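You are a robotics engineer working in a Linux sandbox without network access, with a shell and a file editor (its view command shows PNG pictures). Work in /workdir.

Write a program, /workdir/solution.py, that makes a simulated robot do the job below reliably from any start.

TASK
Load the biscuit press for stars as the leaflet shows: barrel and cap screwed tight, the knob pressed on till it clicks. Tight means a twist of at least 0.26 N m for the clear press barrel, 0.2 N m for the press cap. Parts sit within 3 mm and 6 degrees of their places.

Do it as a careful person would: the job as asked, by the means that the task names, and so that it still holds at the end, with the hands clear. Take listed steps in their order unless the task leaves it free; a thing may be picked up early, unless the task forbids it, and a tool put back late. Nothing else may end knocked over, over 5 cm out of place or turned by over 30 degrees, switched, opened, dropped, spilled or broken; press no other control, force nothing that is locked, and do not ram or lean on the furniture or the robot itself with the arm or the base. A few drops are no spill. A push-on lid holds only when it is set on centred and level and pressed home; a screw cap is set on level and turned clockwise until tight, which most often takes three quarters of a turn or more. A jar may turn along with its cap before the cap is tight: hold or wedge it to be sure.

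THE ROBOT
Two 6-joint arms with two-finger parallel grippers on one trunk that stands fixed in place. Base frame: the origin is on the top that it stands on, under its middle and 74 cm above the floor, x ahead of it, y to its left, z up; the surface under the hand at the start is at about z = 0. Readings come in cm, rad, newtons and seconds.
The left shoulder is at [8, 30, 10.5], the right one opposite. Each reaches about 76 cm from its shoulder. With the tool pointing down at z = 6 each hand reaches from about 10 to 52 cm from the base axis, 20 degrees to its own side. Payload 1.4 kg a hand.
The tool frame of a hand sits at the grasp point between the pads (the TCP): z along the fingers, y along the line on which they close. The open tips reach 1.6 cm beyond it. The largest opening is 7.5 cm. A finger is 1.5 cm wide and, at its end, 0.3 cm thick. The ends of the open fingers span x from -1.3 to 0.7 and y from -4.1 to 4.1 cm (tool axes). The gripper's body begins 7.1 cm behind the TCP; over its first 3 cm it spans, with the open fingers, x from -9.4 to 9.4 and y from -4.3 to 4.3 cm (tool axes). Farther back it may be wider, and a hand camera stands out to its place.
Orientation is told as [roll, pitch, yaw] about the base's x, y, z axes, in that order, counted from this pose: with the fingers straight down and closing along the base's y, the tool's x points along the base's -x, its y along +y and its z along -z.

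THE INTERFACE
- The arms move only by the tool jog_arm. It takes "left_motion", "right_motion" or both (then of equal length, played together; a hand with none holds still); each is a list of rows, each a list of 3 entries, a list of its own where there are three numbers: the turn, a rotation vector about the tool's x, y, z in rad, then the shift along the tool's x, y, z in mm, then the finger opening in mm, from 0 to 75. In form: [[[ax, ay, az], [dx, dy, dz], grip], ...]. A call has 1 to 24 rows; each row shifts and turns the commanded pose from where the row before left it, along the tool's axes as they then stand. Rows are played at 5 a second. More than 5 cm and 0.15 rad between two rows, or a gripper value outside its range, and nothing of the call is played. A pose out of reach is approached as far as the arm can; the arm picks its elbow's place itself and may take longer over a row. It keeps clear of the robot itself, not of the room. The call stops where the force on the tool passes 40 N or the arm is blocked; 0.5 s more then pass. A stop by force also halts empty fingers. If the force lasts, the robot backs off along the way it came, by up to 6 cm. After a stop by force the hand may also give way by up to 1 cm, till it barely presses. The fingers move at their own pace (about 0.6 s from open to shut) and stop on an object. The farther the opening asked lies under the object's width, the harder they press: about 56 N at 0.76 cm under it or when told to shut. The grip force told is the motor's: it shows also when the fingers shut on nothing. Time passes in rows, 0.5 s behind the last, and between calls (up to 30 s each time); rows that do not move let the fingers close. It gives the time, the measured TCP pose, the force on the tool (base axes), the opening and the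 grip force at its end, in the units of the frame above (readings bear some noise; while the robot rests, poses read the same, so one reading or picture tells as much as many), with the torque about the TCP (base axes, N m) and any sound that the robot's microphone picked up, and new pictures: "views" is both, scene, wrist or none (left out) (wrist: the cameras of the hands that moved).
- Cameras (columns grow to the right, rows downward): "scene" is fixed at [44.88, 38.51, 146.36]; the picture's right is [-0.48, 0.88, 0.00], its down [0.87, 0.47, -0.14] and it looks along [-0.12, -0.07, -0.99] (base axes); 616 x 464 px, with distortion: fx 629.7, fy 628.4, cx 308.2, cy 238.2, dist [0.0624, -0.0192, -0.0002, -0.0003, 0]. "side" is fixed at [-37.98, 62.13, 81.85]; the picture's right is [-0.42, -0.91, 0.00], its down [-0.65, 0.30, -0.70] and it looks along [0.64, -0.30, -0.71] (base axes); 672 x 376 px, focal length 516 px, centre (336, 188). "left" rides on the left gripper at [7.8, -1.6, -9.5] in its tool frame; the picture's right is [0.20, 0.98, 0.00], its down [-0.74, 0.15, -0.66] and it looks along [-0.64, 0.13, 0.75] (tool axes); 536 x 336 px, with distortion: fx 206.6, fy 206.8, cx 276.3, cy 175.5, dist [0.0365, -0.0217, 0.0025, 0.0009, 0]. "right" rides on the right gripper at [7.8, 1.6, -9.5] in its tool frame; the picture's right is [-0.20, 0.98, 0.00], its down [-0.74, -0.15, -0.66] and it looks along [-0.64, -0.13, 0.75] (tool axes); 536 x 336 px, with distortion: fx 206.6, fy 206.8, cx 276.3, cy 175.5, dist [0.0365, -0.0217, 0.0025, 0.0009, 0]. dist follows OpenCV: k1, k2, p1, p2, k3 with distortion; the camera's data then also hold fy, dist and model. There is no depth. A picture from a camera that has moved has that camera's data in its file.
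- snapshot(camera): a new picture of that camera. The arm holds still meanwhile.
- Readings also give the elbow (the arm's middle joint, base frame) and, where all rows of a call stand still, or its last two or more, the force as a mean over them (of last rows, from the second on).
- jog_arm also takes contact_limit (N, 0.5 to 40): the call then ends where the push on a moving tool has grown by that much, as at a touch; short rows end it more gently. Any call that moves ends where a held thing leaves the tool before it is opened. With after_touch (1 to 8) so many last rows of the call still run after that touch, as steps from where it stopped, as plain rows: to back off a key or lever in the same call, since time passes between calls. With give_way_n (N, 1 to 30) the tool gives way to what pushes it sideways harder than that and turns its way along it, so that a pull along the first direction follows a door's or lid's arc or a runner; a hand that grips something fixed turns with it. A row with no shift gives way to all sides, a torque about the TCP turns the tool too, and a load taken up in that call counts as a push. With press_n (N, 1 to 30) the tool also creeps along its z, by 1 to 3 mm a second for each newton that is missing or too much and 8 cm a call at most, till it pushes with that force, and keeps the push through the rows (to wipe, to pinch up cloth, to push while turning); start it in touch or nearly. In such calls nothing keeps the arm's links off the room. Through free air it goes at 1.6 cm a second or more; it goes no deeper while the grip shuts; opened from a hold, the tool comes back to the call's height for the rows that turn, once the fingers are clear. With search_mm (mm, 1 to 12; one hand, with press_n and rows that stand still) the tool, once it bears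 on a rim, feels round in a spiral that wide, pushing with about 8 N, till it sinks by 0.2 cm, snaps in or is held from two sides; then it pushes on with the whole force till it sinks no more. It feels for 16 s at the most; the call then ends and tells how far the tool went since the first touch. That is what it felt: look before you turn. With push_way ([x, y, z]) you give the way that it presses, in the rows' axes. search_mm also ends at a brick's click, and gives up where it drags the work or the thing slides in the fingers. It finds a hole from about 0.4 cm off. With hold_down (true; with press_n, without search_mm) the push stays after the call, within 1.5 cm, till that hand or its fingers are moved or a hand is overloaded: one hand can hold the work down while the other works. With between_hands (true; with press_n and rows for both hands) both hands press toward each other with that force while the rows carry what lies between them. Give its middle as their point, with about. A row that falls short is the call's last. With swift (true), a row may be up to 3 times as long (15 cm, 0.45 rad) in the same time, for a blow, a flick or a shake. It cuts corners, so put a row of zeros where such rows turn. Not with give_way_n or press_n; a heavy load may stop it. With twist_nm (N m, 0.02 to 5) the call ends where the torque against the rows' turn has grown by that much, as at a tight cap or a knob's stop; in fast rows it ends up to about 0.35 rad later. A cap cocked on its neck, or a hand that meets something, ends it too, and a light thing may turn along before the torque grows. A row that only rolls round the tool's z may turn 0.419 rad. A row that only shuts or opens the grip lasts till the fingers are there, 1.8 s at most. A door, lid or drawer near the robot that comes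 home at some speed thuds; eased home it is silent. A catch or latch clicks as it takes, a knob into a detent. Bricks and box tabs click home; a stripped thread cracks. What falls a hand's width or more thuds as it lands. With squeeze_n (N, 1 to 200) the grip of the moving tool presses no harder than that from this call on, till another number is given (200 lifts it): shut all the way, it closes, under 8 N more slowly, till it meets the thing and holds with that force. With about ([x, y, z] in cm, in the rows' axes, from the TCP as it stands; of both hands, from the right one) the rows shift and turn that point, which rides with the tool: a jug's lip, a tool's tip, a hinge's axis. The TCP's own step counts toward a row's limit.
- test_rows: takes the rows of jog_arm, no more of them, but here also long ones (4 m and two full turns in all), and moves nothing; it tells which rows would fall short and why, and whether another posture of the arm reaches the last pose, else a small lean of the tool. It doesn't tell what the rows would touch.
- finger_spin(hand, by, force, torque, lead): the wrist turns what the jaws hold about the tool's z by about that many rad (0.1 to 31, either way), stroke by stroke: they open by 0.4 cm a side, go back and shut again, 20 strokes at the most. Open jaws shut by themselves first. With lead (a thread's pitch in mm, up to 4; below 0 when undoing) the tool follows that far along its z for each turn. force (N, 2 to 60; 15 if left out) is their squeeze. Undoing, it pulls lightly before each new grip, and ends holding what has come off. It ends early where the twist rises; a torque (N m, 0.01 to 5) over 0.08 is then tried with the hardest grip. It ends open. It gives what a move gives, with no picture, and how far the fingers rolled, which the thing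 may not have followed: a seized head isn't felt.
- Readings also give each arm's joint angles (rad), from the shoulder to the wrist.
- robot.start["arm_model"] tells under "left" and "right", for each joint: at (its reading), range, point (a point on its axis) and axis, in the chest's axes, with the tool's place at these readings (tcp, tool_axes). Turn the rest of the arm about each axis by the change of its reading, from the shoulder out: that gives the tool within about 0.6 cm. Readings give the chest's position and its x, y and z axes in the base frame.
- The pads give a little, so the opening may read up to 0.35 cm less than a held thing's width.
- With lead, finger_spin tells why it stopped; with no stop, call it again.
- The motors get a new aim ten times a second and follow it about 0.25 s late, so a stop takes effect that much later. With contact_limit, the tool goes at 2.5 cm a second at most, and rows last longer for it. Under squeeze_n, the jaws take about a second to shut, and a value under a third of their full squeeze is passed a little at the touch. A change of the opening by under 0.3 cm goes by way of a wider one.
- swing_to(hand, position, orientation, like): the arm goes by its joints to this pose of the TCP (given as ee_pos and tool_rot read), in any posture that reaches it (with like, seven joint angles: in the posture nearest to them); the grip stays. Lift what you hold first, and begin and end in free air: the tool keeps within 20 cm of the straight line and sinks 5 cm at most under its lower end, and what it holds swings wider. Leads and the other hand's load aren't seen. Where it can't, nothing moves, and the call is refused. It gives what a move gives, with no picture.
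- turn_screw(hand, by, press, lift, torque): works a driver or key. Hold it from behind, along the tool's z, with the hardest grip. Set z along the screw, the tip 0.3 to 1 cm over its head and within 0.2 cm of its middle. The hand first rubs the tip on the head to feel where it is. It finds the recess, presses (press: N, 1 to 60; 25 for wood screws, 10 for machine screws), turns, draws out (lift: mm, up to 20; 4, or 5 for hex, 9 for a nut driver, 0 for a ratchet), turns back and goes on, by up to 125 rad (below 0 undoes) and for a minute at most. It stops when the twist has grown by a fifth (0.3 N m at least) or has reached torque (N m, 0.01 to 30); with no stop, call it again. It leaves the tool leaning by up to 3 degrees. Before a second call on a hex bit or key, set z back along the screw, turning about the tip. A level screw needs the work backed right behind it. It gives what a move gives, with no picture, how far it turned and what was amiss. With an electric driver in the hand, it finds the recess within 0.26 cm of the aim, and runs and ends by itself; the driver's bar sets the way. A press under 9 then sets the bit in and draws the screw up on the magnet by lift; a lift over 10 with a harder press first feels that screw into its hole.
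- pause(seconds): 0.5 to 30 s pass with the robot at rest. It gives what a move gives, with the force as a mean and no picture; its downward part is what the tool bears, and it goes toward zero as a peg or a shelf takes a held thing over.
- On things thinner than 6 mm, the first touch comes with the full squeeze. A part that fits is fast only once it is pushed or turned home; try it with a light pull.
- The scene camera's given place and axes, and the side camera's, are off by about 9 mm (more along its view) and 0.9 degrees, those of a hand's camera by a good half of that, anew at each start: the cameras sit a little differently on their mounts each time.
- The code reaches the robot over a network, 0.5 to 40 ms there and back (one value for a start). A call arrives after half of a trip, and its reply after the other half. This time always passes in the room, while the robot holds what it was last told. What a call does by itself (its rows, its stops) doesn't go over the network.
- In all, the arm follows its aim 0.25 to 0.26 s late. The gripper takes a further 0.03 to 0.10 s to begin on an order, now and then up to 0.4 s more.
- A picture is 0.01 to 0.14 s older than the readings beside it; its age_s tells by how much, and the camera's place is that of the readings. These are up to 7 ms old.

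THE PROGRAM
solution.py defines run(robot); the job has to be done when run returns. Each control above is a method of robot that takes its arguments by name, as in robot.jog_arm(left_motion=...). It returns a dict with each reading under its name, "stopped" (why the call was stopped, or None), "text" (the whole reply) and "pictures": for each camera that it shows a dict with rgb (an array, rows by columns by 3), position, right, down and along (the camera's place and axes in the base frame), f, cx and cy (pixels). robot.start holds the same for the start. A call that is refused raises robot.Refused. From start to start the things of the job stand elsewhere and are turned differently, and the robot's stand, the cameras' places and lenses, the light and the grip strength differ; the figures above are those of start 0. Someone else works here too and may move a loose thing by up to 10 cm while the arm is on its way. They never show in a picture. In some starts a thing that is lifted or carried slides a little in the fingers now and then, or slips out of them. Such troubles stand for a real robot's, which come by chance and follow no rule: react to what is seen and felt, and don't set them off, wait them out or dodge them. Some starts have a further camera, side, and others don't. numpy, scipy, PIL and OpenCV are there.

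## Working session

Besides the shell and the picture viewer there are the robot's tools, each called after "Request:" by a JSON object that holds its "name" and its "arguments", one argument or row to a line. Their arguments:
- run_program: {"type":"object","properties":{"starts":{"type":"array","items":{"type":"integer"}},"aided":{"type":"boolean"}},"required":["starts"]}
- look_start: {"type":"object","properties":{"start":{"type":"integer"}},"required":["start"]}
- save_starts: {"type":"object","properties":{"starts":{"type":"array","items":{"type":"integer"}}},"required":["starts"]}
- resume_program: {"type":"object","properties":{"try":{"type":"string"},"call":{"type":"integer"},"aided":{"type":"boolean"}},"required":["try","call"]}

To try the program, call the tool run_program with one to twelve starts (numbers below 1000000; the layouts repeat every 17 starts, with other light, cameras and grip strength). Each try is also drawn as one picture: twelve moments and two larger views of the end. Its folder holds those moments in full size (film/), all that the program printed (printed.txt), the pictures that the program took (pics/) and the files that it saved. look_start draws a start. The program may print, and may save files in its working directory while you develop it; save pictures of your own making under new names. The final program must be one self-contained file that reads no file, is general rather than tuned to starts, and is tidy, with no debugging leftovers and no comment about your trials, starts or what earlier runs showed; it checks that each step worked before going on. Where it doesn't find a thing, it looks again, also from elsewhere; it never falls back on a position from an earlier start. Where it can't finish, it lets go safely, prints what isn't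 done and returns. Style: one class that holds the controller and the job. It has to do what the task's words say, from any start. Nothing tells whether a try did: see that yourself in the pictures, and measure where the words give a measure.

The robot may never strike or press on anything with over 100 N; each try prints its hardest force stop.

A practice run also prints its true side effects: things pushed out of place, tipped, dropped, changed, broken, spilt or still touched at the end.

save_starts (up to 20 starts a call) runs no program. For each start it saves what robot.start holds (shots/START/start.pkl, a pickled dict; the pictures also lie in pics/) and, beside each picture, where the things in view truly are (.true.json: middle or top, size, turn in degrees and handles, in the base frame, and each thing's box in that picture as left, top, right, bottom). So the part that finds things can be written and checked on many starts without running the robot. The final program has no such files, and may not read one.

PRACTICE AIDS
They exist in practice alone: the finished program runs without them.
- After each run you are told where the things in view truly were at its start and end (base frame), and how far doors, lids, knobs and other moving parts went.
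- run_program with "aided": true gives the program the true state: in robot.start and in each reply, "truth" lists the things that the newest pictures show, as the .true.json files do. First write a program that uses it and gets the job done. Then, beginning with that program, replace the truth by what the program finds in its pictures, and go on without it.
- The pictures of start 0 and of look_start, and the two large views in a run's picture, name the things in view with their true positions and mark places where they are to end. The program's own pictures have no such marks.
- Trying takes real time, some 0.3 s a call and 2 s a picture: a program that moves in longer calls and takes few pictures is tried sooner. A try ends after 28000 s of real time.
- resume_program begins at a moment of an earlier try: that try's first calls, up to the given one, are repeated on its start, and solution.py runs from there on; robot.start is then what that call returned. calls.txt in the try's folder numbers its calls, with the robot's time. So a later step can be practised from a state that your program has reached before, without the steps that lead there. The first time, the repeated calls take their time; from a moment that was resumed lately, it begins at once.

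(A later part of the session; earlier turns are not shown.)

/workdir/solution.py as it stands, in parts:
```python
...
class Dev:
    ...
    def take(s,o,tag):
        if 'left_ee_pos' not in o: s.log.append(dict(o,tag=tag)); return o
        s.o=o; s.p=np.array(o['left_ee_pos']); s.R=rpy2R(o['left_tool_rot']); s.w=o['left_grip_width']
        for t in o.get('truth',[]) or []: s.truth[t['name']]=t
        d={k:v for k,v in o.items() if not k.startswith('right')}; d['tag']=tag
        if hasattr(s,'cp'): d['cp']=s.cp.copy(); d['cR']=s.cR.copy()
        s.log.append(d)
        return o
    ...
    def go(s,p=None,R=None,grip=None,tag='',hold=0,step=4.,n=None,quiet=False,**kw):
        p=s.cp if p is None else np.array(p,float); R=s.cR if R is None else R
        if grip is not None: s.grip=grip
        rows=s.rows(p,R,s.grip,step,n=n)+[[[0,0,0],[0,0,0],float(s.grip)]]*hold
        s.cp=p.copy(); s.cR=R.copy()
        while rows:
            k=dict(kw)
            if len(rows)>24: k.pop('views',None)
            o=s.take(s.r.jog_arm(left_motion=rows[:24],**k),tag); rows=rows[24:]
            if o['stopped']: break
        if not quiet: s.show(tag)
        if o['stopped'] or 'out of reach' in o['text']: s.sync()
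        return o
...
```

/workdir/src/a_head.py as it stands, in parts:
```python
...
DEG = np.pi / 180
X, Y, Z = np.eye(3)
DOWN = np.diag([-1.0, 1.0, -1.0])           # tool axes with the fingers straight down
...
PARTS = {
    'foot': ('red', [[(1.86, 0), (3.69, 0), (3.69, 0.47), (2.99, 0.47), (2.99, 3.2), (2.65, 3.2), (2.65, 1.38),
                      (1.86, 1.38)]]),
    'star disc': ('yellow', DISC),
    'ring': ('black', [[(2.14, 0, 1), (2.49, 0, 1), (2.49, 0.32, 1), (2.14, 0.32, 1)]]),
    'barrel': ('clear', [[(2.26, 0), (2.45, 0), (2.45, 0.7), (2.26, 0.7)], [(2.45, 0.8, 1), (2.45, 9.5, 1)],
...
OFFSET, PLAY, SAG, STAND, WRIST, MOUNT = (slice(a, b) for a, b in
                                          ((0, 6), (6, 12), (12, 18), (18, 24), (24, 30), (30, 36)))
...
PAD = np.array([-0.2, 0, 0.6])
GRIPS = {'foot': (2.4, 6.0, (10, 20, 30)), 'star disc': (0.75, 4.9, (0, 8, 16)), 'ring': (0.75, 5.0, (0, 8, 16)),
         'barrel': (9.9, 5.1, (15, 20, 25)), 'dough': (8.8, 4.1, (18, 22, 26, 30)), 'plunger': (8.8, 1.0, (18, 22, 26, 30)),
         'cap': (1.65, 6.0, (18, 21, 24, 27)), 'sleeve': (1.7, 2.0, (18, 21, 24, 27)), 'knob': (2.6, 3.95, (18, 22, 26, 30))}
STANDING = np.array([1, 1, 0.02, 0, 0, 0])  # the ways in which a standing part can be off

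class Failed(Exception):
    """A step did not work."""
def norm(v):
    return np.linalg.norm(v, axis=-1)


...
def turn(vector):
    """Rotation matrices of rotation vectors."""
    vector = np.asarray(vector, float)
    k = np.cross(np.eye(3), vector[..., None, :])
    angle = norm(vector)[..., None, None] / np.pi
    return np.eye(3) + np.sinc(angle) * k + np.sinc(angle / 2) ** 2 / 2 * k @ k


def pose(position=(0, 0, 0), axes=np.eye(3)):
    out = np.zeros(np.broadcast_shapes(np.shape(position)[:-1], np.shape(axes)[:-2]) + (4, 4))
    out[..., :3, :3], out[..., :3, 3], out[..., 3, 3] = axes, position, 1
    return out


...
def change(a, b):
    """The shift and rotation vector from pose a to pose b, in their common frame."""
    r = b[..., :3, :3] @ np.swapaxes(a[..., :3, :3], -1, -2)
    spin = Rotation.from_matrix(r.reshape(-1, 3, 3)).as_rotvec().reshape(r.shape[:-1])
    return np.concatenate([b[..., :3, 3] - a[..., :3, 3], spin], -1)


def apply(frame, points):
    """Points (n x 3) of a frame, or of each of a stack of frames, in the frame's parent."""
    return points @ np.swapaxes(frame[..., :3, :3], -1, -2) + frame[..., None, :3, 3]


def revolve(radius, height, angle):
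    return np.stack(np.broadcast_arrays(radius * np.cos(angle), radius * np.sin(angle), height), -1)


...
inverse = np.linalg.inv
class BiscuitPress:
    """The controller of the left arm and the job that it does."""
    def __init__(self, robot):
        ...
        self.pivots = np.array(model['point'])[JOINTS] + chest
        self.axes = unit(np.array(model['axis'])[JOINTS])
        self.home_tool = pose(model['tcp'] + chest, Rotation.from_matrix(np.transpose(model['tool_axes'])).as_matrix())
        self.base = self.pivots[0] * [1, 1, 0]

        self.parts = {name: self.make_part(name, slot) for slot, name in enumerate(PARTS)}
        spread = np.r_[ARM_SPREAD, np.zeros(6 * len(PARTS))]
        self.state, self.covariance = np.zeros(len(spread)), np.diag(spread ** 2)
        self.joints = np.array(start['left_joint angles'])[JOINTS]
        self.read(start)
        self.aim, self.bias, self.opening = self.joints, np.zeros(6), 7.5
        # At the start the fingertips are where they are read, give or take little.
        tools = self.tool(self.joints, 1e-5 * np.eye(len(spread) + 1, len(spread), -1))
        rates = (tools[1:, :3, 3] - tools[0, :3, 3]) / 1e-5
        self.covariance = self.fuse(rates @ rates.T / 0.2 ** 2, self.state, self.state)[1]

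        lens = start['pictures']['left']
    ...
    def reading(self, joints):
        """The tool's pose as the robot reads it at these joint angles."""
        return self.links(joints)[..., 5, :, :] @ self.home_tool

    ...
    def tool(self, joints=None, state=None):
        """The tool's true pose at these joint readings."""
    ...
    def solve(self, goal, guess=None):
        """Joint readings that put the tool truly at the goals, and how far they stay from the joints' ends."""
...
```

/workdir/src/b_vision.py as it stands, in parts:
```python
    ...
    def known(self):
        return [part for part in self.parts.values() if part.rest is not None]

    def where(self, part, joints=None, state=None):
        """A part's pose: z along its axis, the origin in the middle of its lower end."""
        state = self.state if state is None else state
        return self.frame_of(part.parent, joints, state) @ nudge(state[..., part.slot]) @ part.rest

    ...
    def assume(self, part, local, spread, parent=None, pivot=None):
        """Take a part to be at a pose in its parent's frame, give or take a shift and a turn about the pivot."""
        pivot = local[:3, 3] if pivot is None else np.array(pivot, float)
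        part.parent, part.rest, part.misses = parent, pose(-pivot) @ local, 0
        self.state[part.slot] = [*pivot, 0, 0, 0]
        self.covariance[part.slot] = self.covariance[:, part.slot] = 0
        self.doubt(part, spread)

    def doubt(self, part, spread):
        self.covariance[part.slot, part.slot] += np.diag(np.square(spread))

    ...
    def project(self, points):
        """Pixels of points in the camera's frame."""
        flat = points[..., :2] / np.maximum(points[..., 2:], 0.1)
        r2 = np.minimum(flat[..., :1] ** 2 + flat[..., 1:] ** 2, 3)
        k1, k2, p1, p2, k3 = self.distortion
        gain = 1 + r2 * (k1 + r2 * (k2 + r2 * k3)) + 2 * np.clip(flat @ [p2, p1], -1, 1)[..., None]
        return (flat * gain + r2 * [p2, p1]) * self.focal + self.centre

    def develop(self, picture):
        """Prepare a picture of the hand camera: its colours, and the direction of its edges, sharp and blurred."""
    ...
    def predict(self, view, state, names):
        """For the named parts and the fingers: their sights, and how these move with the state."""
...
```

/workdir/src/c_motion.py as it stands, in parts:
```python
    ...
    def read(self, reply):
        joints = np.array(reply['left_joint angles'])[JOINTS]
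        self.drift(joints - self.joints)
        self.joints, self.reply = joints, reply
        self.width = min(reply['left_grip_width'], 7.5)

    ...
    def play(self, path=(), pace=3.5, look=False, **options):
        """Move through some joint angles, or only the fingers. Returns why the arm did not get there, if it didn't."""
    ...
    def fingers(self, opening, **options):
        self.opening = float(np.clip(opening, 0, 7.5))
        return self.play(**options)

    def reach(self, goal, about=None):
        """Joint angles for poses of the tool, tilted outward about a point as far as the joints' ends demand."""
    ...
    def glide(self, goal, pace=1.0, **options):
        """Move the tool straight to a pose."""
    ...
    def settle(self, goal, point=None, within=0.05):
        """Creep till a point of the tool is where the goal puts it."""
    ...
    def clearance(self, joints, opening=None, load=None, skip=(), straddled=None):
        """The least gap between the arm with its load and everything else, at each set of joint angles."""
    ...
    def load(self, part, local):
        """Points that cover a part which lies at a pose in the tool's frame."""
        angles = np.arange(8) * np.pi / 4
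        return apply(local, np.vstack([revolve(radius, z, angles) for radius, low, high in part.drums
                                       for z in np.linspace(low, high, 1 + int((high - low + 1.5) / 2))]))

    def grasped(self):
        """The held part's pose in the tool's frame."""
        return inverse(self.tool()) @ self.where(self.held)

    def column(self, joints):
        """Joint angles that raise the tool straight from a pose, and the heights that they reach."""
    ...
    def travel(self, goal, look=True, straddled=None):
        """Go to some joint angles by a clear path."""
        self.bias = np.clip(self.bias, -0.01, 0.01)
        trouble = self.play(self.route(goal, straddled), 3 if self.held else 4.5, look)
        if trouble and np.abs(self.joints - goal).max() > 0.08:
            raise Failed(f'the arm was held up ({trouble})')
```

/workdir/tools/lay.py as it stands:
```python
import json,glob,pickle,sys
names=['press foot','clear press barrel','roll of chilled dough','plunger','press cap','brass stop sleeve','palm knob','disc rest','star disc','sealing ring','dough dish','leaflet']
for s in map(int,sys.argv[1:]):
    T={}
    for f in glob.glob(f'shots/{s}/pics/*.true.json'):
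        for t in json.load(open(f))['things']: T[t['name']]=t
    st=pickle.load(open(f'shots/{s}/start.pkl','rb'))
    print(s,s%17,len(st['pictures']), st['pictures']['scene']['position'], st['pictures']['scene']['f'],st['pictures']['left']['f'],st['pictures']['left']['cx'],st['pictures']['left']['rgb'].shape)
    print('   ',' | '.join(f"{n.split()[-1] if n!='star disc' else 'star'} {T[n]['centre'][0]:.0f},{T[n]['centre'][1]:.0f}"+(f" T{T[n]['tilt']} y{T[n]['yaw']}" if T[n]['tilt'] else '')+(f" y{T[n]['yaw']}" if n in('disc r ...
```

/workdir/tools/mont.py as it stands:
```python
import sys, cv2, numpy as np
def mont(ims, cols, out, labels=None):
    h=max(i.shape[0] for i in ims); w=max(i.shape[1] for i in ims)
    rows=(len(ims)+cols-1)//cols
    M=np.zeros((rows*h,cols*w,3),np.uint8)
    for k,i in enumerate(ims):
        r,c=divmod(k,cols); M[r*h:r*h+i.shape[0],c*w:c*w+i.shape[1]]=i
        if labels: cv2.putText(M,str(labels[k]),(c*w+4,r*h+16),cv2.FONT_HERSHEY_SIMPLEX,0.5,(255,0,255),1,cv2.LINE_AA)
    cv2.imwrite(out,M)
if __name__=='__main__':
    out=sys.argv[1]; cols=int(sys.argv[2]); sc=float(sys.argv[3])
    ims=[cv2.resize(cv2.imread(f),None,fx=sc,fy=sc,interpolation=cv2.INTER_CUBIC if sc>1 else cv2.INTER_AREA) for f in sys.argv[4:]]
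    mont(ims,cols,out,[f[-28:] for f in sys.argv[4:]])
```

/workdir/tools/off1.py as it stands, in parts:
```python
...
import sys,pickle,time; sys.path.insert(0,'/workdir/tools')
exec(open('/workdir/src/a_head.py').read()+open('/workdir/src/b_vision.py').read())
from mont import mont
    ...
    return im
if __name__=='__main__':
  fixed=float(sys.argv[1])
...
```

```bash
cd /workdir && cat > src/d_skills.py <<'E'
    # ------------------------------------------------------------------ picking and placing

    @staticmethod
    def grips(height, tilts):
        """Poses of the tool in a part's frame, heading along its x."""
        return pose(Z * height, turn(-Y * np.reshape(tilts, (-1, 1)) * DEG) @ DOWN) @ pose(-PAD)

    def rate(self, goals, rise, **clearance):
        """Joint angles for poses of the tool, and their merit, given that the tool comes down by `rise`."""
        joints, room = self.solve(goals)
        merit, usable = np.full(room.shape, -np.inf), room > 0.03
        if usable.any():
            low = joints[usable]
            high, high_room = self.solve(pose(Z * rise) @ goals[usable], low)
            gap = self.clearance(np.stack([low, (low + high) / 2, high]), **clearance).min(0)
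            posture = 0.5 * np.abs(low[:, 5]) + 1.5 * np.abs(low[:, 4] - np.pi / 2)
            spare = np.minimum(np.minimum(room[usable], high_room), 0.1)
            merit[usable] = np.where((gap > 0.2) & (spare > 0), 2 * np.sqrt(np.clip(gap, 0, 3)) - posture + 8 * spare, -np.inf)
        return joints, merit

    def best(self, joints, merit):
        """The index of the best joint angles that the robot itself also finds possible."""
        for flat in np.argsort(-merit, axis=None)[:25]:
            index = np.unravel_index(flat, merit.shape)
            if np.isfinite(merit[index]) and self.allowed(joints[index]):
                return index
        return None

    def allowed(self, joints):
        up, down = self.column(self.joints)[0][-1], self.column(joints)[0][-1]
        poses = self.reading(np.vstack([self.aim, np.linspace(up, down, 5), (down + joints) / 2, joints]))
        steps = change(np.eye(4), inverse(poses[:-1]) @ poses[1:])
        text = self.robot.test_rows(left_motion=[[step[3:].tolist(), (step[:3] * 10).tolist(), 10 * self.opening]
                                                 for step in steps])['text']
        self.tested = text
        return f'row {len(steps)}' not in text

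    def stations(self, place, local, rise, **clearance):
        """For each heading of an upright part at a place: the tool's joint angles, and their merit."""
        return self.rate(pose(place, turn(HEADINGS[:, None] * Z)) @ inverse(local), rise, **clearance)

    def approach_opening(self, part):
        return min(GRIPS[part.name][1] + 2.6, 7.5)

    def plan_pick(self, part, height, tilts):
        """The best way to take a part: the turn about its axis and the tool's pose in its frame."""
        spins, grips = pose(axes=turn(HEADINGS[:, None] * Z)), self.grips(height, tilts)
        goals = self.where(part) @ spins[:, None] @ grips
        joints, merit = self.rate(goals, 1.5, opening=self.approach_opening(part), straddled=part)
        merit = np.where(np.abs(goals[..., 2, 1]) < 0.1, merit - 0.02 * np.abs(tilts - np.min(tilts)), -np.inf)
        index = self.best(joints, merit)
        return index and (spins[index[0]], grips[index[1]])

    def pick(self, part, spin, grip):
        """Take a part with a planned grip, and lift it a little."""
        def goal(rise=0.0):
            return pose(Z * rise) @ self.where(part) @ spin @ grip

        top = apply(self.where(part), self.load(part, np.eye(4)))[:, 2].max()
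        over = top - apply(goal(), np.array([[-0.9, 0, 1.6], [0.7, 0, 1.6]]))[:, 2].min()
        self.opening = self.approach_opening(part)
        self.doubt(part, 0.3 * STANDING)
        self.travel(self.reach(goal(over + 2))[0])
        self.glide(goal(over + 0.4), look=True)
        self.settle(goal(over + 0.4), within=0.12)
        self.glide(goal(), look=True)
        self.settle(goal(), within=0.08)
        before = inverse(self.tool()) @ self.where(part) @ spin
        self.fingers(0, squeeze_n=25)
        self.note('closed')
        local = inverse(grip)
        shift = (apply(before, grip[None, :3, 3]) - apply(local, grip[None, :3, 3]))[0] * [1, 0, 1]
        self.assume(part, pose(shift) @ local, [0.12, 0.04, 0.1, 1 * DEG, 3 * DEG, 0.5 * DEG], 'hand', PAD)
        self.held = part
        self.glide(pose(Z * 2.5) @ self.tool(), look=True)

    def bring(self, place, heading):
        """The tool's pose that sets the held part upright at a place."""
        return pose(place, turn(Z * heading)) @ inverse(self.grasped())

    def release(self, spread, parent=None, local=None):
        part, self.held = self.held, None
        self.assume(part, local, spread, parent)
        self.fingers(self.width + 1.6)

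    def put(self, place):
        """Stand the held part on the table."""
        part, local = self.held, self.grasped()
        index = self.best(*self.stations(place, local, 1.5, opening=self.approach_opening(part)))
        heading = HEADINGS[index[0]]
        self.travel(self.reach(self.bring(place + 2 * Z, heading))[0])
        self.settle(self.bring(place + 0.6 * Z, heading), self.grasped()[:3, 3], within=0.15)
        self.glide(self.bring(place - 0.25 * Z, heading), pace=0.4)
        self.note('put')
        self.release(0.4 * STANDING, local=pose(self.where(part)[:3, 3] * [1, 1, 0]))
        self.glide(pose(Z * 3) @ self.tool(), look=True, pace=2)

    def mouth(self, target):
        return apply(self.where(target), Z[None] * target.height)[0]

    def line_up(self, target, gap=0.6):
        """Bring the held part over the target, level and centred. Returns the heading."""
        index = self.best(*self.stations(self.mouth(target) + gap * Z, self.grasped(), 1, opening=self.width))
        if index is None:
            raise Failed('no room')
        heading = HEADINGS[index[0]]
        aside = revolve(1, 0, heading)
        self.travel(self.reach(self.bring(self.mouth(target) + 2.5 * Z + 2.5 * aside, heading))[0])
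        self.note('aside')
        self.glide(self.bring(self.mouth(target) + (gap + 0.5) * Z, heading), look=True)
        for _ in range(3):
            self.settle(self.bring(self.mouth(target) + gap * Z, heading), self.grasped()[:3, 3])
            self.look()
            self.note('lined')
            if norm((self.where(self.held)[:3, 3] - self.mouth(target))[:2]) < 0.06:
                break
        return heading

    def survey(self):
        self.look(self.robot.start)
        self.glide(pose(Z * 3.5) @ self.tool(), pace=2)
        for radius, bearing, tilt, roll in SURVEY:
            goal = pose(self.base + revolve(radius, 16.3, bearing * DEG),
                        turn(Z * bearing * DEG) @ turn(-Y * tilt * DEG) @ DOWN @ turn(Z * roll * DEG))
            self.play(np.linspace(self.joints, self.reach(goal)[0], 3)[1:], 4.5, look=True)
        self.surveying = False

E
python3 - <<'E'
s=open('/workdir/src/a_head.py').read()
s=s.replace("STANDING = ","""HEADINGS = np.arange(-180, 180, 10) * DEG
# Where the hand looks from: distance and bearing from the arm's base, outward tilt and roll.
SURVEY = [(32, 0, 7, 0), (40, -8, 14, -30), (44, -20, 14, -30), (44, -12, 14, 30), (32, -3, 7, 80), (24, -20, 7, -20),
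          (16, -15, 7, 30), (16, -40, 7, -30), (20, -58, 7, 60), (16, -75, 7, 50)]
STANDING = """)
open('/workdir/src/a_head.py','w').write(s)
E
cat > tools/shim.py <<'E'


# ===================================================================== development shim
import pickle, time, traceback
NAMES={'press foot':'foot','star disc':'star disc','sealing ring':'ring','clear press barrel':'barrel','roll of chilled dough':'dough','plunger':'plunger','press cap':'cap','brass stop sleeve':'sleeve','palm knob':'knob','ribbon disc':'ribbon disc','clover disc':'clover disc'}
np.set_printoptions(precision=2,suppress=True,linewidth=200)
class Logged:
    def __init__(s,robot):
        s.r=robot; s.start=robot.start; s.Refused=robot.Refused; s.log=[]; s.truth={}; s.fresh=set(); s.keep('start',{},robot.start); s.n=0
    def keep(s,name,kw,o):
        d={k:v for k,v in o.items() if not k.startswith('right')}; d['call']=name; d['kw']=kw; s.log.append(d)
        if o.get('pictures'):
            s.fresh=set()
            for t in o.get('truth') or []: s.truth[NAMES.get(t['name'],t['name'])]=t; s.fresh.add(NAMES.get(t['name'],t['name']))
    def __getattr__(s,name):
        def f(**kw):
            o=getattr(s.r,name)(**kw); s.keep(name,kw,o); s.n+=1; return o
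        return f
class Dev(BiscuitPress):
    def __init__(s,robot):
        s.out=open('dev.txt','w'); s.seeded=set(); super().__init__(robot)
    def say(s,*a): print(*a,file=s.out,flush=True)
    def look(s,reply=None):
        if SEED: s.seed()
        v=super().look(reply)
        s.robot.log[-1]['snap']=dict(state=s.state.copy(),parts={p.name:(p.rest,p.parent) for p in s.known()},joints=v.joints,width=v.width,shown=v.shown,matched=v.matched)
        return v
    def seed(s):
        for n,t in s.robot.truth.items():
            if n in s.seeded: continue
            s.seeded.add(n); c=np.array(t['centre'])
            if n in s.parts and t['tilt']==0: s.assume(s.parts[n],pose([*c[:2],t['foot_top_z'][0]]),0.4*STANDING)
            if n=='disc rest': s.rest=pose([*c[:2],0],turn(Z*t['yaw']*DEG))
            if n=='leaflet': s.leaflet=pose([*c[:2],0],turn(Z*(t['yaw']+180)*DEG))@pose([0,9.65,0],turn(X*35.5*DEG))
    def note(s,tag,*names):
        o=s.reply; line=f"[{s.robot.n}] {tag} t={o['time_s']:.0f} tcp={s.tool()[:3,3]} F={o['left_ft_force']} T={o['left_wrist_torque']} w={s.width} g={o['left_grasp_force']}"+(f" STOP {o['stopped']}" if o['stopped'] else '')
        ex=[l for l in o['text'].split('\n') if not l.startswith(('left_','right_','chest','left joints','time_s','pictures','truth'))]
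        if ex: line+=' '+str(ex)
        if s.robot.log[-1].get('pictures'):
            for n in dict.fromkeys([*names,*([s.held.name] if s.held else []),*getattr(s,'watch',())]):
                p=s.parts[n]
                if n in s.robot.fresh and p.rest is not None:
                    t=s.robot.truth[n]; W=s.where(p); c=apply(W,Z[None]*p.height/2)[0]; sh=s.views[-1].shown.get(n)
                    line+=f"\n      {n}: true {t['centre']} tilt {t['tilt']} yaw {t['yaw']} est-true {c-t['centre']} tilt {np.arccos(min(1,W[2,2]))/DEG:.1f}"+(f" ev {sh.score:.2f}/{sh.share:.1f}" if sh else '')
        s.say(line)
    def checkpoint(s,tag):
        d={k:v for k,v in s.__dict__.items() if k not in('robot','out','views')}
        pickle.dump((d,s.robot.truth),open(f'ck_{tag}.pkl','wb')); s.say(f'== checkpoint {tag} after call {s.robot.n}')
    def restore(s,path):
        d,tr=pickle.load(open(path,'rb')); s.__dict__.update(d); s.robot.truth={**tr,**s.robot.truth}
def run(robot):
    r=Logged(robot); d=Dev(r)
    try: experiment(d)
    except Exception: d.say(traceback.format_exc()); print(traceback.format_exc()[-300:])
    finally: pickle.dump(r.log,open('log.pkl','wb'))
E
cat > exp5.py <<'E'
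SEED=True
def take(d,name,tilts=None):
    p=d.parts[name]; h,w,ts=GRIPS[name]; plan=d.plan_pick(p,h,np.array(tilts or ts)); d.say(name,'tested',d.tested[:200]); d.pick(p,*plan); d.note('picked '+name); return p
def experiment(d):
    d.survey(); d.say('off',d.state[OFFSET]/DEG); d.note('survey',*PARTS)
    foot=take(d,'foot'); d.put(np.array([31,20,0.])); d.watch=['foot']; d.note('foot put')
    for n,z in (('star disc',1.4),('ring',1.8)):
        p=take(d,n); h=d.line_up(foot,0.6); d.glide(d.bring(d.mouth(foot)+0.33*Z,h),pace=.4); d.note('low')
        d.release([.1,.1,.1,0,0,0],'foot',pose(Z*z)); d.glide(pose(Z*3)@d.tool(),look=True); d.note('released',n)
    p=take(d,'barrel'); h=d.line_up(foot); d.heading=h
    d.checkpoint('barrel')
    for z in (0.5,1.0,1.5,2.0):
        d.glide(d.bring(d.mouth(foot)-z*Z,h),pace=.4,look=True); d.note(f'down {z}')
    d.checkpoint('down')
E
cat > build.sh <<'E'
#!/bin/bash
cd /workdir; cat src/[a-z]_*.py tools/shim.py $1 > solution.py; python3 -m pyflakes solution.py 2>/dev/null | head; python3 -c "import ast;ast.parse(open('solution.py').read())"
E
chmod +x build.sh; ./build.sh exp5.py; python3 tools/lay.py 1 2 8 13
```

```text
1 1 4 [ 53.95 -28.56 134.33] 629.7 206.6 276.3 (336, 536, 3)
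    foot 36,27 | barrel 22,22 | dough 67,2 | plunger 25,31 | cap 34,9 | sleeve 33,36 | knob 12,19 | rest 50,23 y88.0 | star 50,20 | ring 50,34 | dish 63,16 | leaflet 40,-13 y-168.0 []
2 2 4 [ 33.55  -1.62 106.01] 351.3 206.6 276.3 (336, 536, 3)
    foot 35,27 | barrel 32,16 | dough 68,7 | plunger 16,18 | cap 21,38 | sleeve 27,31 | knob 26,8 | rest 51,24 y87.0 | star 50,20 | ring 51,35 | dish 63,16 | leaflet 33,-10 y-170.0 []
8 8 4 [ 38.84 -23.13 138.59] 629.7 206.6 276.3 (336, 536, 3)
    foot 31,37 | barrel 23,24 | dough 42,28 | plunger 34,16 | cap 34,24 | sleeve 38,34 | knob 22,34 | rest 52,20 y91.0 | star 52,16 | ring 52,31 | dish 63,16 | leaflet 43,-11 y167.0 []
13 13 4 [96.36 33.99 86.29] 577.6 206.6 276.3 (336, 536, 3)
    foot 44,37 | barrel 30,35 | dough 35,10 | plunger 21,14 | cap 22,32 | sleeve 30,29 | knob 34,21 | rest 49,16 y76.0 | star 48,12 | ring 51,26 | dish 63,16 | leaflet 31,-12 y174.0 []
```

```bash
cd /workdir && cat > tools/fake.py <<'E'
# kinematic stand-in for the robot: checks planning only
import sys,os,glob,json,pickle
exec(open('/workdir/solution.py').read())
def things(s):
    T={}
    for f in glob.glob(f'/workdir/shots/{s}/pics/*.true.json'):
        for t in json.load(open(f))['things']: T[t['name']]=t
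    return list(T.values())
class Fake:
    class Refused(Exception): pass
    def __init__(s,n,truth=None):
        s.start=pickle.load(open(f'/workdir/shots/{n}/start.pkl','rb')); s.start['truth']=truth or things(n); s.start.setdefault('stopped',None); s.start.setdefault('text','')
        s.B=BiscuitPress(s); s.q=s.B.joints; s.T=s.B.reading(s.q); s.t=0; s.w=7.5; s.calls=0; s.pics=0
    def reply(s,text='',pic=False):
        return {'left_joint angles':np.insert(s.q,2,0),'left_grip_width':s.w,'stopped':None,'text':text,'time_s':s.t,'left_ft_force':[0,0,0],'left_wrist_torque':[0,0,0],'left_grasp_force':0,'pictures':{'left':None} if pic else {}}
    def jog_arm(s,left_motion,views=None,**kw):
        assert 1<=len(left_motion)<=24; text=''; s.calls+=1; s.pics+=bool(views)
        for r,d,g in left_motion:
            assert norm(np.array(r))<=0.15 and norm(np.array(d))<=50 and 0<=g<=75,(r,d,g)
            s.T=s.T@pose(np.array(d)/10,turn(r)); q,room=s.B.solve(s.T,s.q); s.t+=.2
            if room<0: text='out of reach'; s.q=np.clip(q,*s.B.limits.T); s.T=s.B.reading(s.q); print('  short',room,q); break
            s.q=q; s.w=g/10
        s.t+=.5; return s.reply(text,views)
    def snapshot(s,camera): s.pics+=1; return {'pictures':{'left':None}}
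    def test_rows(s,left_motion): return {'text':'fine'}
class Blind(Dev):
    def look(s,reply=None): s.seed(); v=Record(shown={},joints=s.joints,matched=[]); s.views=[v]; return v
    def say(s,*a):
        if VERB: print(*a)
VERB=True
if __name__=='__main__':
    os.chdir('/tmp'); FRICTION*=0
    for n in map(int,sys.argv[1:]):
        t0=time.time(); f=Fake(n); d=Blind(Logged(f)); experiment(d); print(n,f.calls,f.pics,f.t,time.time()-t0)
E
python3 tools/fake.py 1 2>&1 | cut -c1-150 | tail -40
```

```text
off [0. 0. 0. 0. 0. 0.]
[11] survey t=20 tcp=[10.14 14.56 16.3 ] F=[0, 0, 0] T=[0, 0, 0] w=7.5 g=0 ['']
foot tested fine
[16] closed t=25 tcp=[35.85 27.56  2.96] F=[0, 0, 0] T=[0, 0, 0] w=0.0 g=0 ['']
[17] picked foot t=27 tcp=[35.85 27.56  5.46] F=[0, 0, 0] T=[0, 0, 0] w=0.0 g=0 ['']
[21] put t=32 tcp=[30.74 19.85  2.71] F=[0, 0, 0] T=[0, 0, 0] w=0.0 g=0 ['']
[23] foot put t=34 tcp=[30.74 19.85  5.71] F=[0, 0, 0] T=[0, 0, 0] w=1.6 g=0 ['']
star disc tested fine
[28] closed t=41 tcp=[50.   19.8   3.15] F=[0, 0, 0] T=[0, 0, 0] w=0.0 g=0 ['']
[29] picked star disc t=42 tcp=[50.   19.8   5.65] F=[0, 0, 0] T=[0, 0, 0] w=0.0 g=0 ['']
[31] aside t=45 tcp=[33.16 19.21  7.05] F=[0, 0, 0] T=[0, 0, 0] w=0.0 g=0 ['']
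[33] lined t=47 tcp=[30.81 20.07  5.15] F=[0, 0, 0] T=[0, 0, 0] w=0.0 g=0 ['']
[34] low t=47 tcp=[30.81 20.07  4.88] F=[0, 0, 0] T=[0, 0, 0] w=0.0 g=0 ['']
[36] released t=49 tcp=[30.81 20.07  7.88] F=[0, 0, 0] T=[0, 0, 0] w=1.6 g=0 ['']
ring tested fine
[41] closed t=55 tcp=[50.37 34.15  3.15] F=[0, 0, 0] T=[0, 0, 0] w=0.0 g=0 ['']
[42] picked ring t=56 tcp=[50.37 34.15  5.65] F=[0, 0, 0] T=[0, 0, 0] w=0.0 g=0 ['']
[44] aside t=59 tcp=[33.16 19.21  7.05] F=[0, 0, 0] T=[0, 0, 0] w=0.0 g=0 ['']
[46] lined t=61 tcp=[30.81 20.07  5.15] F=[0, 0, 0] T=[0, 0, 0] w=0.0 g=0 ['']
[47] low t=62 tcp=[30.81 20.07  4.88] F=[0, 0, 0] T=[0, 0, 0] w=0.0 g=0 ['']
[49] released t=64 tcp=[30.81 20.07  7.88] F=[0, 0, 0] T=[0, 0, 0] w=1.6 g=0 ['']
barrel tested fine
[54] closed t=68 tcp=[21.35 22.5  10.43] F=[0, 0, 0] T=[0, 0, 0] w=0.0 g=0 ['']
[55] picked barrel t=70 tcp=[21.35 22.5  12.93] F=[0, 0, 0] T=[0, 0, 0] w=0.0 g=0 ['']
[57] aside t=71 tcp=[33.02 19.26 16.13] F=[0, 0, 0] T=[0, 0, 0] w=0.0 g=0 ['']
[59] lined t=73 tcp=[30.67 20.12 14.23] F=[0, 0, 0] T=[0, 0, 0] w=0.0 g=0 ['']
== checkpoint barrel after call 59
[60] down 0.5 t=75 tcp=[30.67 20.12 13.13] F=[0, 0, 0] T=[0, 0, 0] w=0.0 g=0 ['']
[61] down 1.0 t=76 tcp=[30.67 20.12 12.63] F=[0, 0, 0] T=[0, 0, 0] w=0.0 g=0 ['']
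[62] down 1.5 t=77 tcp=[30.67 20.12 12.13] F=[0, 0, 0] T=[0, 0, 0] w=0.0 g=0 ['']
[63] down 2.0 t=78 tcp=[30.67 20.12 11.63] F=[0, 0, 0] T=[0, 0, 0] w=0.0 g=0 ['']
== checkpoint down after call 63
1 55 40 77.90000000000033 3.429837465286255
```

Request:
{"name": "run_program", "arguments": {
  "starts": [1],
  "aided": true
}}

```text
start 1: the program ran to its end; ended at 124 s after 110 calls; force stops 0; side effects: dp barrel is still touched; picture: runs/008_start1/film.png
truly, at the start (base frame, cm): press foot middle [36.0, 27.3, 1.6], turned -130.0 degrees; star disc middle [50.0, 19.6, 2.0], turned 178.0 degrees; sealing ring middle [50.5, 34.3, 2.0], turned 178.0 degrees; roll of chilled dough middle [66.8, 1.9, 4.5], turned -164.0 degrees; plunger middle [24.8, 30.7, 5.0], turned -170.0 degrees; brass stop sleeve middle [33.3, 35.7, 1.1], turned -46.0 degrees; clear press barrel middle [21.7, 22.5, 5.5], turned -151.0 degrees; press cap middle [33.5, 8.9, 1.4], turned 53.0 degrees; palm knob middle [12.4, 18.6, 1.7], turned -52.0 degrees; clover disc middle [50.3, 26.9, 2.0], turned 178.0 degrees; disc rest middle [50.2, 23.3, 0.9], turned 88.0 degrees; leaflet middle [39.8, -13.1, 13.3], turned -168.0 degrees; ribbon disc middle [49.8, 12.2, 2.0], turned 178.0 degrees; dough dish middle [63.0, 15.5, 0.5], turned -180.0 degrees
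truly, at the end (base frame, cm): press foot middle [30.9, 19.4, 1.6], turned -151.0 degrees; star disc middle [30.9, 19.4, 1.8], turned -111.0 degrees; sealing ring middle [30.9, 19.4, 2.2], turned 106.0 degrees; roll of chilled dough middle [66.8, 1.9, 4.5], turned -164.0 degrees; plunger middle [24.8, 30.7, 5.0], turned -170.0 degrees; brass stop sleeve middle [33.3, 35.7, 1.1], turned -46.0 degrees; clear press barrel middle [31.2, 19.8, 8.7], turned -170.0 degrees; press cap middle [33.5, 8.9, 1.4], turned 53.0 degrees; palm knob middle [12.4, 18.6, 1.7], turned -52.0 degrees; leaflet middle [39.8, -13.1, 13.3], turned -168.0 degrees; ribbon disc middle [49.8, 12.2, 2.0], turned 178.0 degrees; disc rest middle [50.2, 23.3, 0.9], turned 88.0 degrees; clover disc middle [50.3, 26.9, 2.0], turned 178.0 degrees; dough dish middle [63.0, 15.5, 0.5], turned -180.0 degrees
```

```bash
cd /workdir && cat $(ls -dt runs/* | head -1)/dev.txt | cut -c1-330
```

```text
off [0.27 0.21 0.63 3.08 0.97 3.43]
[11] survey t=21 tcp=[10.16 14.68 16.24] F=[-0.1, -0.7, 0.2] T=[-0.03, -0.01, -0.01] w=7.5 g=0.1
      foot: true [36.0, 27.3, 1.6] tilt 0 yaw -130.0 est-true [-0.05  0.05 -0.  ] tilt 0.0
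      star disc: true [50.0, 19.6, 2.0] tilt 0 yaw 178.0 est-true [ 0.14 -0.09 -0.  ] tilt 0.0
      ring: true [50.5, 34.3, 2.0] tilt 0 yaw 178.0 est-true [ 0.02  0.11 -0.05] tilt 0.0
      barrel: true [21.7, 22.5, 5.5] tilt 0 yaw -151.0 est-true [-0.09  0.08 -0.01] tilt 0.0
      dough: true [66.8, 1.9, 4.5] tilt 0 yaw -164.0 est-true [ 0.21 -0.13  0.  ] tilt 0.0
      plunger: true [24.8, 30.7, 5.0] tilt 0 yaw -170.0 est-true [-0.06  0.08 -0.06] tilt 0.0
      cap: true [33.5, 8.9, 1.4] tilt 0 yaw 53.0 est-true [ 0.05 -0.06 -0.02] tilt 0.0 ev 0.84/0.8
      sleeve: true [33.3, 35.7, 1.1] tilt 0 yaw -46.0 est-true [-0.08  0.09 -0.01] tilt 0.0
      knob: true [12.4, 18.6, 1.7] tilt 0 yaw -52.0 est-true [-0.1   0.07  0.  ] tilt 0.0 ev 0.56/0.7
      ribbon disc: true [49.8, 12.2, 2.0] tilt 0 yaw 178.0 est-true [ 0.06 -0.11 -0.01] tilt 0.0
      clover disc: true [50.3, 26.9, 2.0] tilt 0 yaw 178.0 est-true [-0.03  0.09 -0.01] tilt 0.0
foot tested every row is in reach
[22] closed t=36 tcp=[36.13 27.12  3.12] F=[-0.4, -0.2, -0.4] T=[-0.01, 0.0, 0.0] w=5.94 g=25.1
[23] picked foot t=38 tcp=[36.1  27.17  5.27] F=[-0.2, 0.2, -1.7] T=[0.01, -0.03, -0.01] w=5.94 g=25.1
      foot: true [36.1, 27.2, 3.8] tilt 1 yaw -131.0 est-true [0.02 0.01 0.03] tilt 0.5 ev 0.58/0.8
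[27] put t=41 tcp=[30.99 19.9   3.05] F=[0.5, -0.1, 5.0] T=[0.21, 0.04, 0.0] w=5.94 g=25.1
[29] foot put t=44 tcp=[31.07 19.84  5.68] F=[0.5, -0.1, -0.4] T=[-0.04, -0.01, -0.02] w=7.5 g=0.0
      foot: true [31.1, 19.8, 1.6] tilt 0 yaw -151.0 est-true [-0.09  0.04  0.  ] tilt 0.0 ev 0.66/1.0
star disc tested every row is in reach
[36] closed t=54 tcp=[50.3  19.72  3.34] F=[1.9, -1.1, 0.0] T=[-0.01, 0.01, 0.04] w=4.81 g=25.4
[37] picked star disc t=55 tcp=[50.39 19.73  5.83] F=[-3.1, 1.2, -0.9] T=[0.0, 0.01, 0.02] w=4.81 g=25.6
      star disc: true [50.4, 19.5, 4.6] tilt 0 yaw 178.0 est-true [0.01 0.11 0.05] tilt 1.4 ev 0.84/0.7
      foot: true [31.1, 19.8, 1.6] tilt 0 yaw -151.0 est-true [-0.06  0.05 -0.01] tilt 0.0 ev 0.88/0.4
[39] aside t=59 tcp=[33.37 19.03  6.76] F=[0.5, 0.2, 0.0] T=[-0.02, -0.02, 0.01] w=4.81 g=25.3
      star disc: true [33.6, 19.0, 5.6] tilt 1 yaw -112.0 est-true [-0.1  -0.   -0.01] tilt 0.3 ev 0.93/0.7
      foot: true [31.1, 19.8, 1.6] tilt 0 yaw -151.0 est-true [-0.07  0.06 -0.01] tilt 0.0 ev 0.72/0.9
[42] lined t=61 tcp=[30.95 19.79  5.15] F=[-0.7, -0.4, -0.1] T=[-0.02, 0.01, -0.04] w=4.81 g=25.3
      star disc: true [31.1, 19.7, 4.0] tilt 1 yaw -112.0 est-true [-0.07  0.06  0.  ] tilt 0.4 ev 0.95/0.7
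      foot: true [31.1, 19.8, 1.6] tilt 0 yaw -151.0 est-true [-0.07  0.06 -0.01] tilt 0.0 ev 0.78/0.6
[48] lined t=64 tcp=[30.9  19.94  5.04] F=[-1.1, 0.5, -1.1] T=[-0.01, -0.01, -0.05] w=4.81 g=25.2
      star disc: true [31.1, 19.9, 3.8] tilt 1 yaw -111.0 est-true [-0.13 -0.    0.11] tilt 0.5 ev 0.91/0.7
      foot: true [31.1, 19.8, 1.6] tilt 0 yaw -151.0 est-true [-0.07  0.06 -0.01] tilt 0.0 ev 0.76/0.6
[52] lined t=67 tcp=[30.95 19.91  5.09] F=[0.0, -0.5, -0.6] T=[0.03, 0.01, 0.02] w=4.81 g=25.2
      star disc: true [31.1, 19.8, 3.9] tilt 1 yaw -111.0 est-true [-0.08  0.06  0.05] tilt 0.3 ev 0.93/0.7
      foot: true [31.1, 19.8, 1.6] tilt 0 yaw -151.0 est-true [-0.07  0.06 -0.01] tilt 0.0 ev 0.82/0.6
[53] low t=68 tcp=[31.02 19.93  4.81] F=[-0.1, 0.2, -0.3] T=[0.0, -0.04, -0.03] w=4.81 g=25.5
[55] released t=70 tcp=[31.   19.89  7.69] F=[-0.6, -0.9, -0.6] T=[-0.01, -0.01, -0.05] w=6.42 g=0.0
      star disc: true [30.9, 19.4, 1.8] tilt 0 yaw -111.0 est-true [ 0.13 -0.01 -0.23] tilt 0.0 ev 0.94/0.7
      foot: true [30.9, 19.4, 1.6] tilt 0 yaw -151.0 est-true [ 0.13  0.46 -0.01] tilt 0.0 ev 0.61/0.8
ring tested every row is in reach
[64] closed t=81 tcp=[50.55 34.08  3.4 ] F=[-0.8, 0.3, -0.4] T=[0.01, 0.0, 0.02] w=4.86 g=25.2
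[65] picked ring t=82 tcp=[50.61 34.23  6.23] F=[-4.7, -0.7, -0.9] T=[-0.01, 0.01, 0.0] w=4.86 g=25.4
      ring: true [50.7, 34.3, 5.0] tilt 2 yaw 178.0 est-true [-0.   -0.02 -0.05] tilt 1.7 ev 0.93/0.8
      foot: true [30.9, 19.4, 1.6] tilt 0 yaw -151.0 est-true [ 0.14  0.46 -0.01] tilt 0.0
[67] aside t=85 tcp=[33.53 18.97  7.4 ] F=[0.9, -0.4, 0.3] T=[-0.04, 0.02, 0.0] w=4.82 g=23.2
      ring: true [33.7, 18.9, 5.8] tilt 1 yaw 105.0 est-true [-0.11  0.05  0.23] tilt 0.3 ev 0.95/0.8
      foot: true [30.9, 19.4, 1.6] tilt 0 yaw -151.0 est-true [ 0.13  0.45 -0.01] tilt 0.0 ev 0.58/0.7
[74] lined t=90 tcp=[31.   19.85  5.36] F=[1.8, -0.6, -0.5] T=[-0.03, -0.02, 0.02] w=4.82 g=23.8
      ring: true [31.2, 19.7, 3.8] tilt 1 yaw 105.0 est-true [-0.12  0.11  0.13] tilt 0.1 ev 0.89/0.8
      foot: true [30.9, 19.4, 1.6] tilt 0 yaw -151.0 est-true [ 0.13  0.45 -0.01] tilt 0.0 ev 0.65/0.6
[76] lined t=91 tcp=[30.89 19.9   5.33] F=[0.9, -0.6, 0.1] T=[-0.04, 0.0, 0.02] w=4.82 g=23.8
      ring: true [31.1, 19.8, 3.8] tilt 1 yaw 105.0 est-true [-0.12  0.05  0.09] tilt 0.1 ev 0.87/0.8
      foot: true [30.9, 19.4, 1.6] tilt 0 yaw -151.0 est-true [ 0.13  0.45 -0.01] tilt 0.0 ev 0.44/0.6
[77] low t=92 tcp=[30.83 19.9   5.04] F=[0.2, 0.1, 0.5] T=[0.01, -0.03, 0.02] w=4.82 g=23.5
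[79] released t=95 tcp=[30.82 20.01  8.02] F=[-0.3, -0.2, -0.4] T=[-0.01, -0.01, 0.03] w=6.43 g=0.0
      ring: true [31.1, 19.7, 3.1] tilt 22 yaw 107.0 est-true [ 0.07  0.18 -0.87] tilt 0.0 ev 0.56/0.8
      foot: true [30.9, 19.4, 1.6] tilt 0 yaw -151.0 est-true [ 0.13  0.45 -0.01] tilt 0.0 ev 0.53/0.7
barrel tested every row is in reach
[86] closed t=102 tcp=[21.23 22.56 10.22] F=[-0.1, 0.1, 1.6] T=[0.0, -0.02, 0.01] w=5.06 g=24.7
[87] picked barrel t=104 tcp=[21.05 22.64 12.51] F=[-0.1, -0.6, -1.2] T=[-0.04, -0.03, 0.01] w=5.06 g=24.3
      barrel: true [21.5, 22.6, 7.8] tilt 0 yaw -151.0 est-true [-0.1   0.04 -0.03] tilt 0.6 ev 0.56/0.9
      foot: true [30.9, 19.4, 1.6] tilt 0 yaw -151.0 est-true [ 0.13  0.45 -0.01] tilt 0.0 ev 0.19/0.5
[89] aside t=106 tcp=[33.09 19.27 15.78] F=[-1.2, 0.0, -0.7] T=[0.05, 0.0, 0.01] w=5.06 g=24.8
      barrel: true [33.6, 19.0, 11.0] tilt 0 yaw -171.0 est-true [-0.1   0.11  0.03] tilt 0.3 ev 0.52/0.9
      foot: true [30.9, 19.4, 1.6] tilt 0 yaw -151.0 est-true [ 0.13  0.44 -0.01] tilt 0.0 ev 0.49/0.4
[96] lined t=111 tcp=[30.57 20.01 13.97] F=[0.4, -0.4, -1.1] T=[0.05, 0.03, 0.02] w=5.06 g=25.1
      barrel: true [31.0, 19.8, 9.2] tilt 0 yaw -171.0 est-true [-0.06  0.08  0.02] tilt 0.1 ev 0.60/0.9
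      foot: true [30.9, 19.4, 1.6] tilt 0 yaw -151.0 est-true [ 0.13  0.44 -0.01] tilt 0.0 ev 0.42/0.6
[102] lined t=115 tcp=[30.53 20.03 14.  ] F=[-0.3, -0.7, -1.4] T=[0.0, -0.03, 0.01] w=5.06 g=24.8
      barrel: true [30.9, 19.8, 9.3] tilt 1 yaw -171.0 est-true [-0.02  0.11 -0.07] tilt 0.4 ev 0.62/0.9
      foot: true [30.9, 19.4, 1.6] tilt 0 yaw -151.0 est-true [ 0.13  0.44 -0.01] tilt 0.0 ev 0.52/0.6
[106] lined t=117 tcp=[30.7  20.04 14.1 ] F=[0.3, 0.4, -0.9] T=[0.01, 0.0, -0.02] w=5.06 g=24.9
      barrel: true [31.2, 19.9, 9.4] tilt 0 yaw -171.0 est-true [-0.1   0.01 -0.06] tilt 0.1 ev 0.55/0.9
      foot: true [30.9, 19.4, 1.6] tilt 0 yaw -151.0 est-true [ 0.13  0.44 -0.01] tilt 0.0 ev 0.39/0.7
== checkpoint barrel after call 106
[107] down 0.5 t=119 tcp=[30.69 20.04 13.44] F=[0.5, 0.2, 5.0] T=[0.08, 0.07, -0.02] w=5.06 g=24.5
      barrel: true [31.2, 19.8, 8.7] tilt 0 yaw -170.0 est-true [-0.09  0.09 -0.02] tilt 0.4 ev 0.54/0.9
      foot: true [30.9, 19.4, 1.6] tilt 0 yaw -151.0 est-true [ 0.13  0.44 -0.01] tilt 0.0 ev 0.43/0.7
[108] down 1.0 t=120 tcp=[30.69 20.05 13.42] F=[-0.3, -0.3, 9.1] T=[0.1, 0.04, 0.01] w=5.06 g=25.6
      barrel: true [31.2, 19.8, 8.7] tilt 0 yaw -170.0 est-true [-0.09  0.1  -0.02] tilt 0.5 ev 0.53/0.9
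      foot: true [30.9, 19.4, 1.6] tilt 0 yaw -151.0 est-true [ 0.13  0.44 -0.01] tilt 0.0 ev 0.46/0.7
[109] down 1.5 t=122 tcp=[30.7  20.03 13.39] F=[-3.5, 0.7, 11.4] T=[0.11, -0.01, 0.0] w=5.06 g=24.9
      barrel: true [31.2, 19.8, 8.7] tilt 0 yaw -170.0 est-true [ 0.11  0.02 -0.03] tilt 2.1 ev 0.52/0.9
      foot: true [30.9, 19.4, 1.6] tilt 0 yaw -151.0 est-true [ 0.13  0.44 -0.01] tilt 0.0 ev 0.46/0.7
[110] down 2.0 t=124 tcp=[30.73 19.91 13.35] F=[-4.1, 0.2, 13.9] T=[0.11, 0.02, 0.05] w=5.05 g=24.6
      barrel: true [31.2, 19.8, 8.7] tilt 1 yaw -170.0 est-true [ 0.17 -0.12 -0.07] tilt 2.2 ev 0.39/0.9
      foot: true [30.9, 19.4, 1.6] tilt 0 yaw -151.0 est-true [ 0.13  0.44 -0.01] tilt 0.0 ev 0.34/0.7
== checkpoint down after call 110
```

```bash
cd /workdir && cat > tools/see.py <<'E'
# see.py RUN scale cols calls|all [x0,y0,x1,y1] [raw]: wrist pictures with the filter's overlay
import sys,pickle,glob; sys.path.insert(0,'/workdir/tools')
exec(''.join(open(f).read() for f in sorted(glob.glob('/workdir/src/[a-z]_*.py'))))
from mont import mont
def load(run):
    L=pickle.load(open(run+'/log.pkl','rb'))
    st=L[0] if 'arm_model' in L[0] and 'left' in (L[0].get('pictures') or {}) else pickle.load(open('/workdir/shots/1/start.pkl','rb'))
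    return L,BiscuitPress(Record(start=st))
def restore(B,o):
    s=o['snap']; B.state=s['state'].copy(); B.joints=s['joints']; B.width=s['width']
    for p in B.parts.values(): p.rest,p.parent=s['parts'].get(p.name,(None,None))
    B.held=next((p for p in B.known() if p.parent=='hand'),None)
    v=B.develop(o['pictures']['left']); v.matched=s['matched']; return v
def overlay(B,v,rgb,k,box,raw=False):
    x0,y0,x1,y1=box; im=cv2.resize(rgb[y0:y1,x0:x1,::-1],None,fx=k,fy=k,interpolation=cv2.INTER_CUBIC)
    if not raw:
      for n,s in B.predict(v,B.state,[p.name for p in B.known()]).items():
        for u in B.project(s.points)-[x0,y0]: cv2.circle(im,tuple(np.round(((u+.5)*k-.5)*16).astype(int)),9,(0,200,0) if n in v.matched else (255,0,255),-1,cv2.LINE_AA,4)
    return im
if __name__=='__main__':
    L,B=load(sys.argv[1]); k=float(sys.argv[2]); ok=[i for i,o in enumerate(L) if 'snap' in o and 'left' in (o.get('pictures') or {})]
    a=sys.argv[4]; idx=ok if a=='all' else [i for i in ok if int(a.split('-')[0])<=i<=int(a.split('-')[1])] if '-' in a else [min(ok,key=lambda i:abs(i-int(x))) for x in a.split(',')]
    box=list(map(int,sys.argv[5].split(','))) if len(sys.argv)>5 else (0,0,536,336)
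    mont([overlay(B,restore(B,L[i]),L[i]['pictures']['left']['rgb'],k,box,len(sys.argv)>6) for i in idx],int(sys.argv[3]),'/workdir/out/m.png',idx)
E
python3 tools/see.py runs/008_start1 2.4 3 23,29,37,52,55,79,87,89,106 160,0,400,200
python3 - <<'E'
import sys; sys.argv=['x']; exec(open('/workdir/tools/see.py').read().split("if __name__")[0])
np.set_printoptions(precision=2,suppress=True,linewidth=200)
L,B=load('runs/008_start1'); 
for W in (0.002,0.004,0.008):
  q0=None; h=np.zeros(6); H=[];P=[]
  for o in L:
    if 'left_joint angles' in o:
        q=np.array(o['left_joint angles'])[JOINTS]
        if q0 is not None: h=np.clip(h+(q-q0)/W,-1,1)
        q0=q
    if 'snap' in o: H.append(h); P.append(o['snap']['state'][PLAY]/DEG)
  H=np.array(H[:-4]);P=np.array(P[:-4]); print(W,'slope',(H*P).sum(0)/(H*H).sum(0),'sd',P.std(0),'corr',np.array([np.corrcoef(H[:,j],P[:,j])[0,1] for j in range(6)]))
for i in range(89,107):
    o=L[i]
    if 'left_joint angles' in o: print(i,np.array(o['left_joint angles'])[JOINTS]*1000,o['left_ee_pos'],np.sum([r[1] for r in o['kw']['left_motion']],0))
E
```

```text
0.002 slope [-0.06 -0.01 -0.01  0.   -0.04  0.01] sd [0.08 0.05 0.04 0.05 0.09 0.05] corr [-0.7  -0.04 -0.32 -0.   -0.41  0.11]
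0.004 slope [-0.06 -0.01 -0.01  0.01 -0.05  0.01] sd [0.08 0.05 0.04 0.05 0.09 0.05] corr [-0.6  -0.   -0.31  0.05 -0.43  0.09]
0.008 slope [-0.04 -0.   -0.01  0.01 -0.06  0.02] sd [0.08 0.05 0.04 0.05 0.09 0.05] corr [-0.44  0.06 -0.32  0.1  -0.51  0.19]
89 [ 394.  -30. 1702. 1154. 1567.  -21.] [33.23, 18.71, 16.19] [-129.26   -6.69    7.91]
90 [ 408. -124. 1845. 1119. 1574.    0.] [30.64, 19.39, 14.71] [32.56 -4.46  4.78]
91 [ 410. -127. 1864. 1100. 1574.   -5.] [30.66, 19.34, 14.31] [ 1.69 -0.79  4.02]
92 [ 408. -127. 1864. 1101. 1571.   -3.] [30.61, 19.38, 14.31] [-2.19  0.25 -2.64]
93 [ 410. -127. 1854. 1107. 1573.   -3.] [30.7, 19.32, 14.61] [-1.27 -0.24 -0.36]
94 [ 407. -127. 1854. 1103. 1573.    0.] [30.75, 19.36, 14.58] [2.54 1.11 4.69]
95 [ 410. -126. 1861. 1103. 1574.   -3.] [30.64, 19.35, 14.36] [ 1.19 -0.53  1.36]
97 [ 408. -126. 1861. 1101. 1574.    0.] [30.68, 19.38, 14.36] [-4.6   0.72 -2.88]
98 [ 410. -122. 1855. 1107. 1571.   -3.] [30.6, 19.28, 14.4] [ 1.2  -2.15 -0.86]
99 [ 407. -126. 1857. 1103. 1574.   -2.] [30.71, 19.42, 14.43] [ 1.83  2.97 -0.11]
100 [ 412. -124. 1861. 1101. 1573.    2.] [30.65, 19.27, 14.35] [ 0.68 -2.72  2.71]
101 [ 407. -124. 1855. 1110. 1576.   -2.] [30.64, 19.51, 14.45] [-2.71  3.87 -5.48]
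103 [ 407. -126. 1854. 1107. 1578.    2.] [30.78, 19.47, 14.54] [-2.35 -0.29 -0.82]
104 [ 400. -126. 1854. 1105. 1569.  -10.] [30.82, 19.51, 14.54] [ 2.03 -1.04  2.3 ]
105 [ 407. -124. 1854. 1105. 1574.   -7.] [30.79, 19.43, 14.52] [ 1.44 -0.73  1.49]
```

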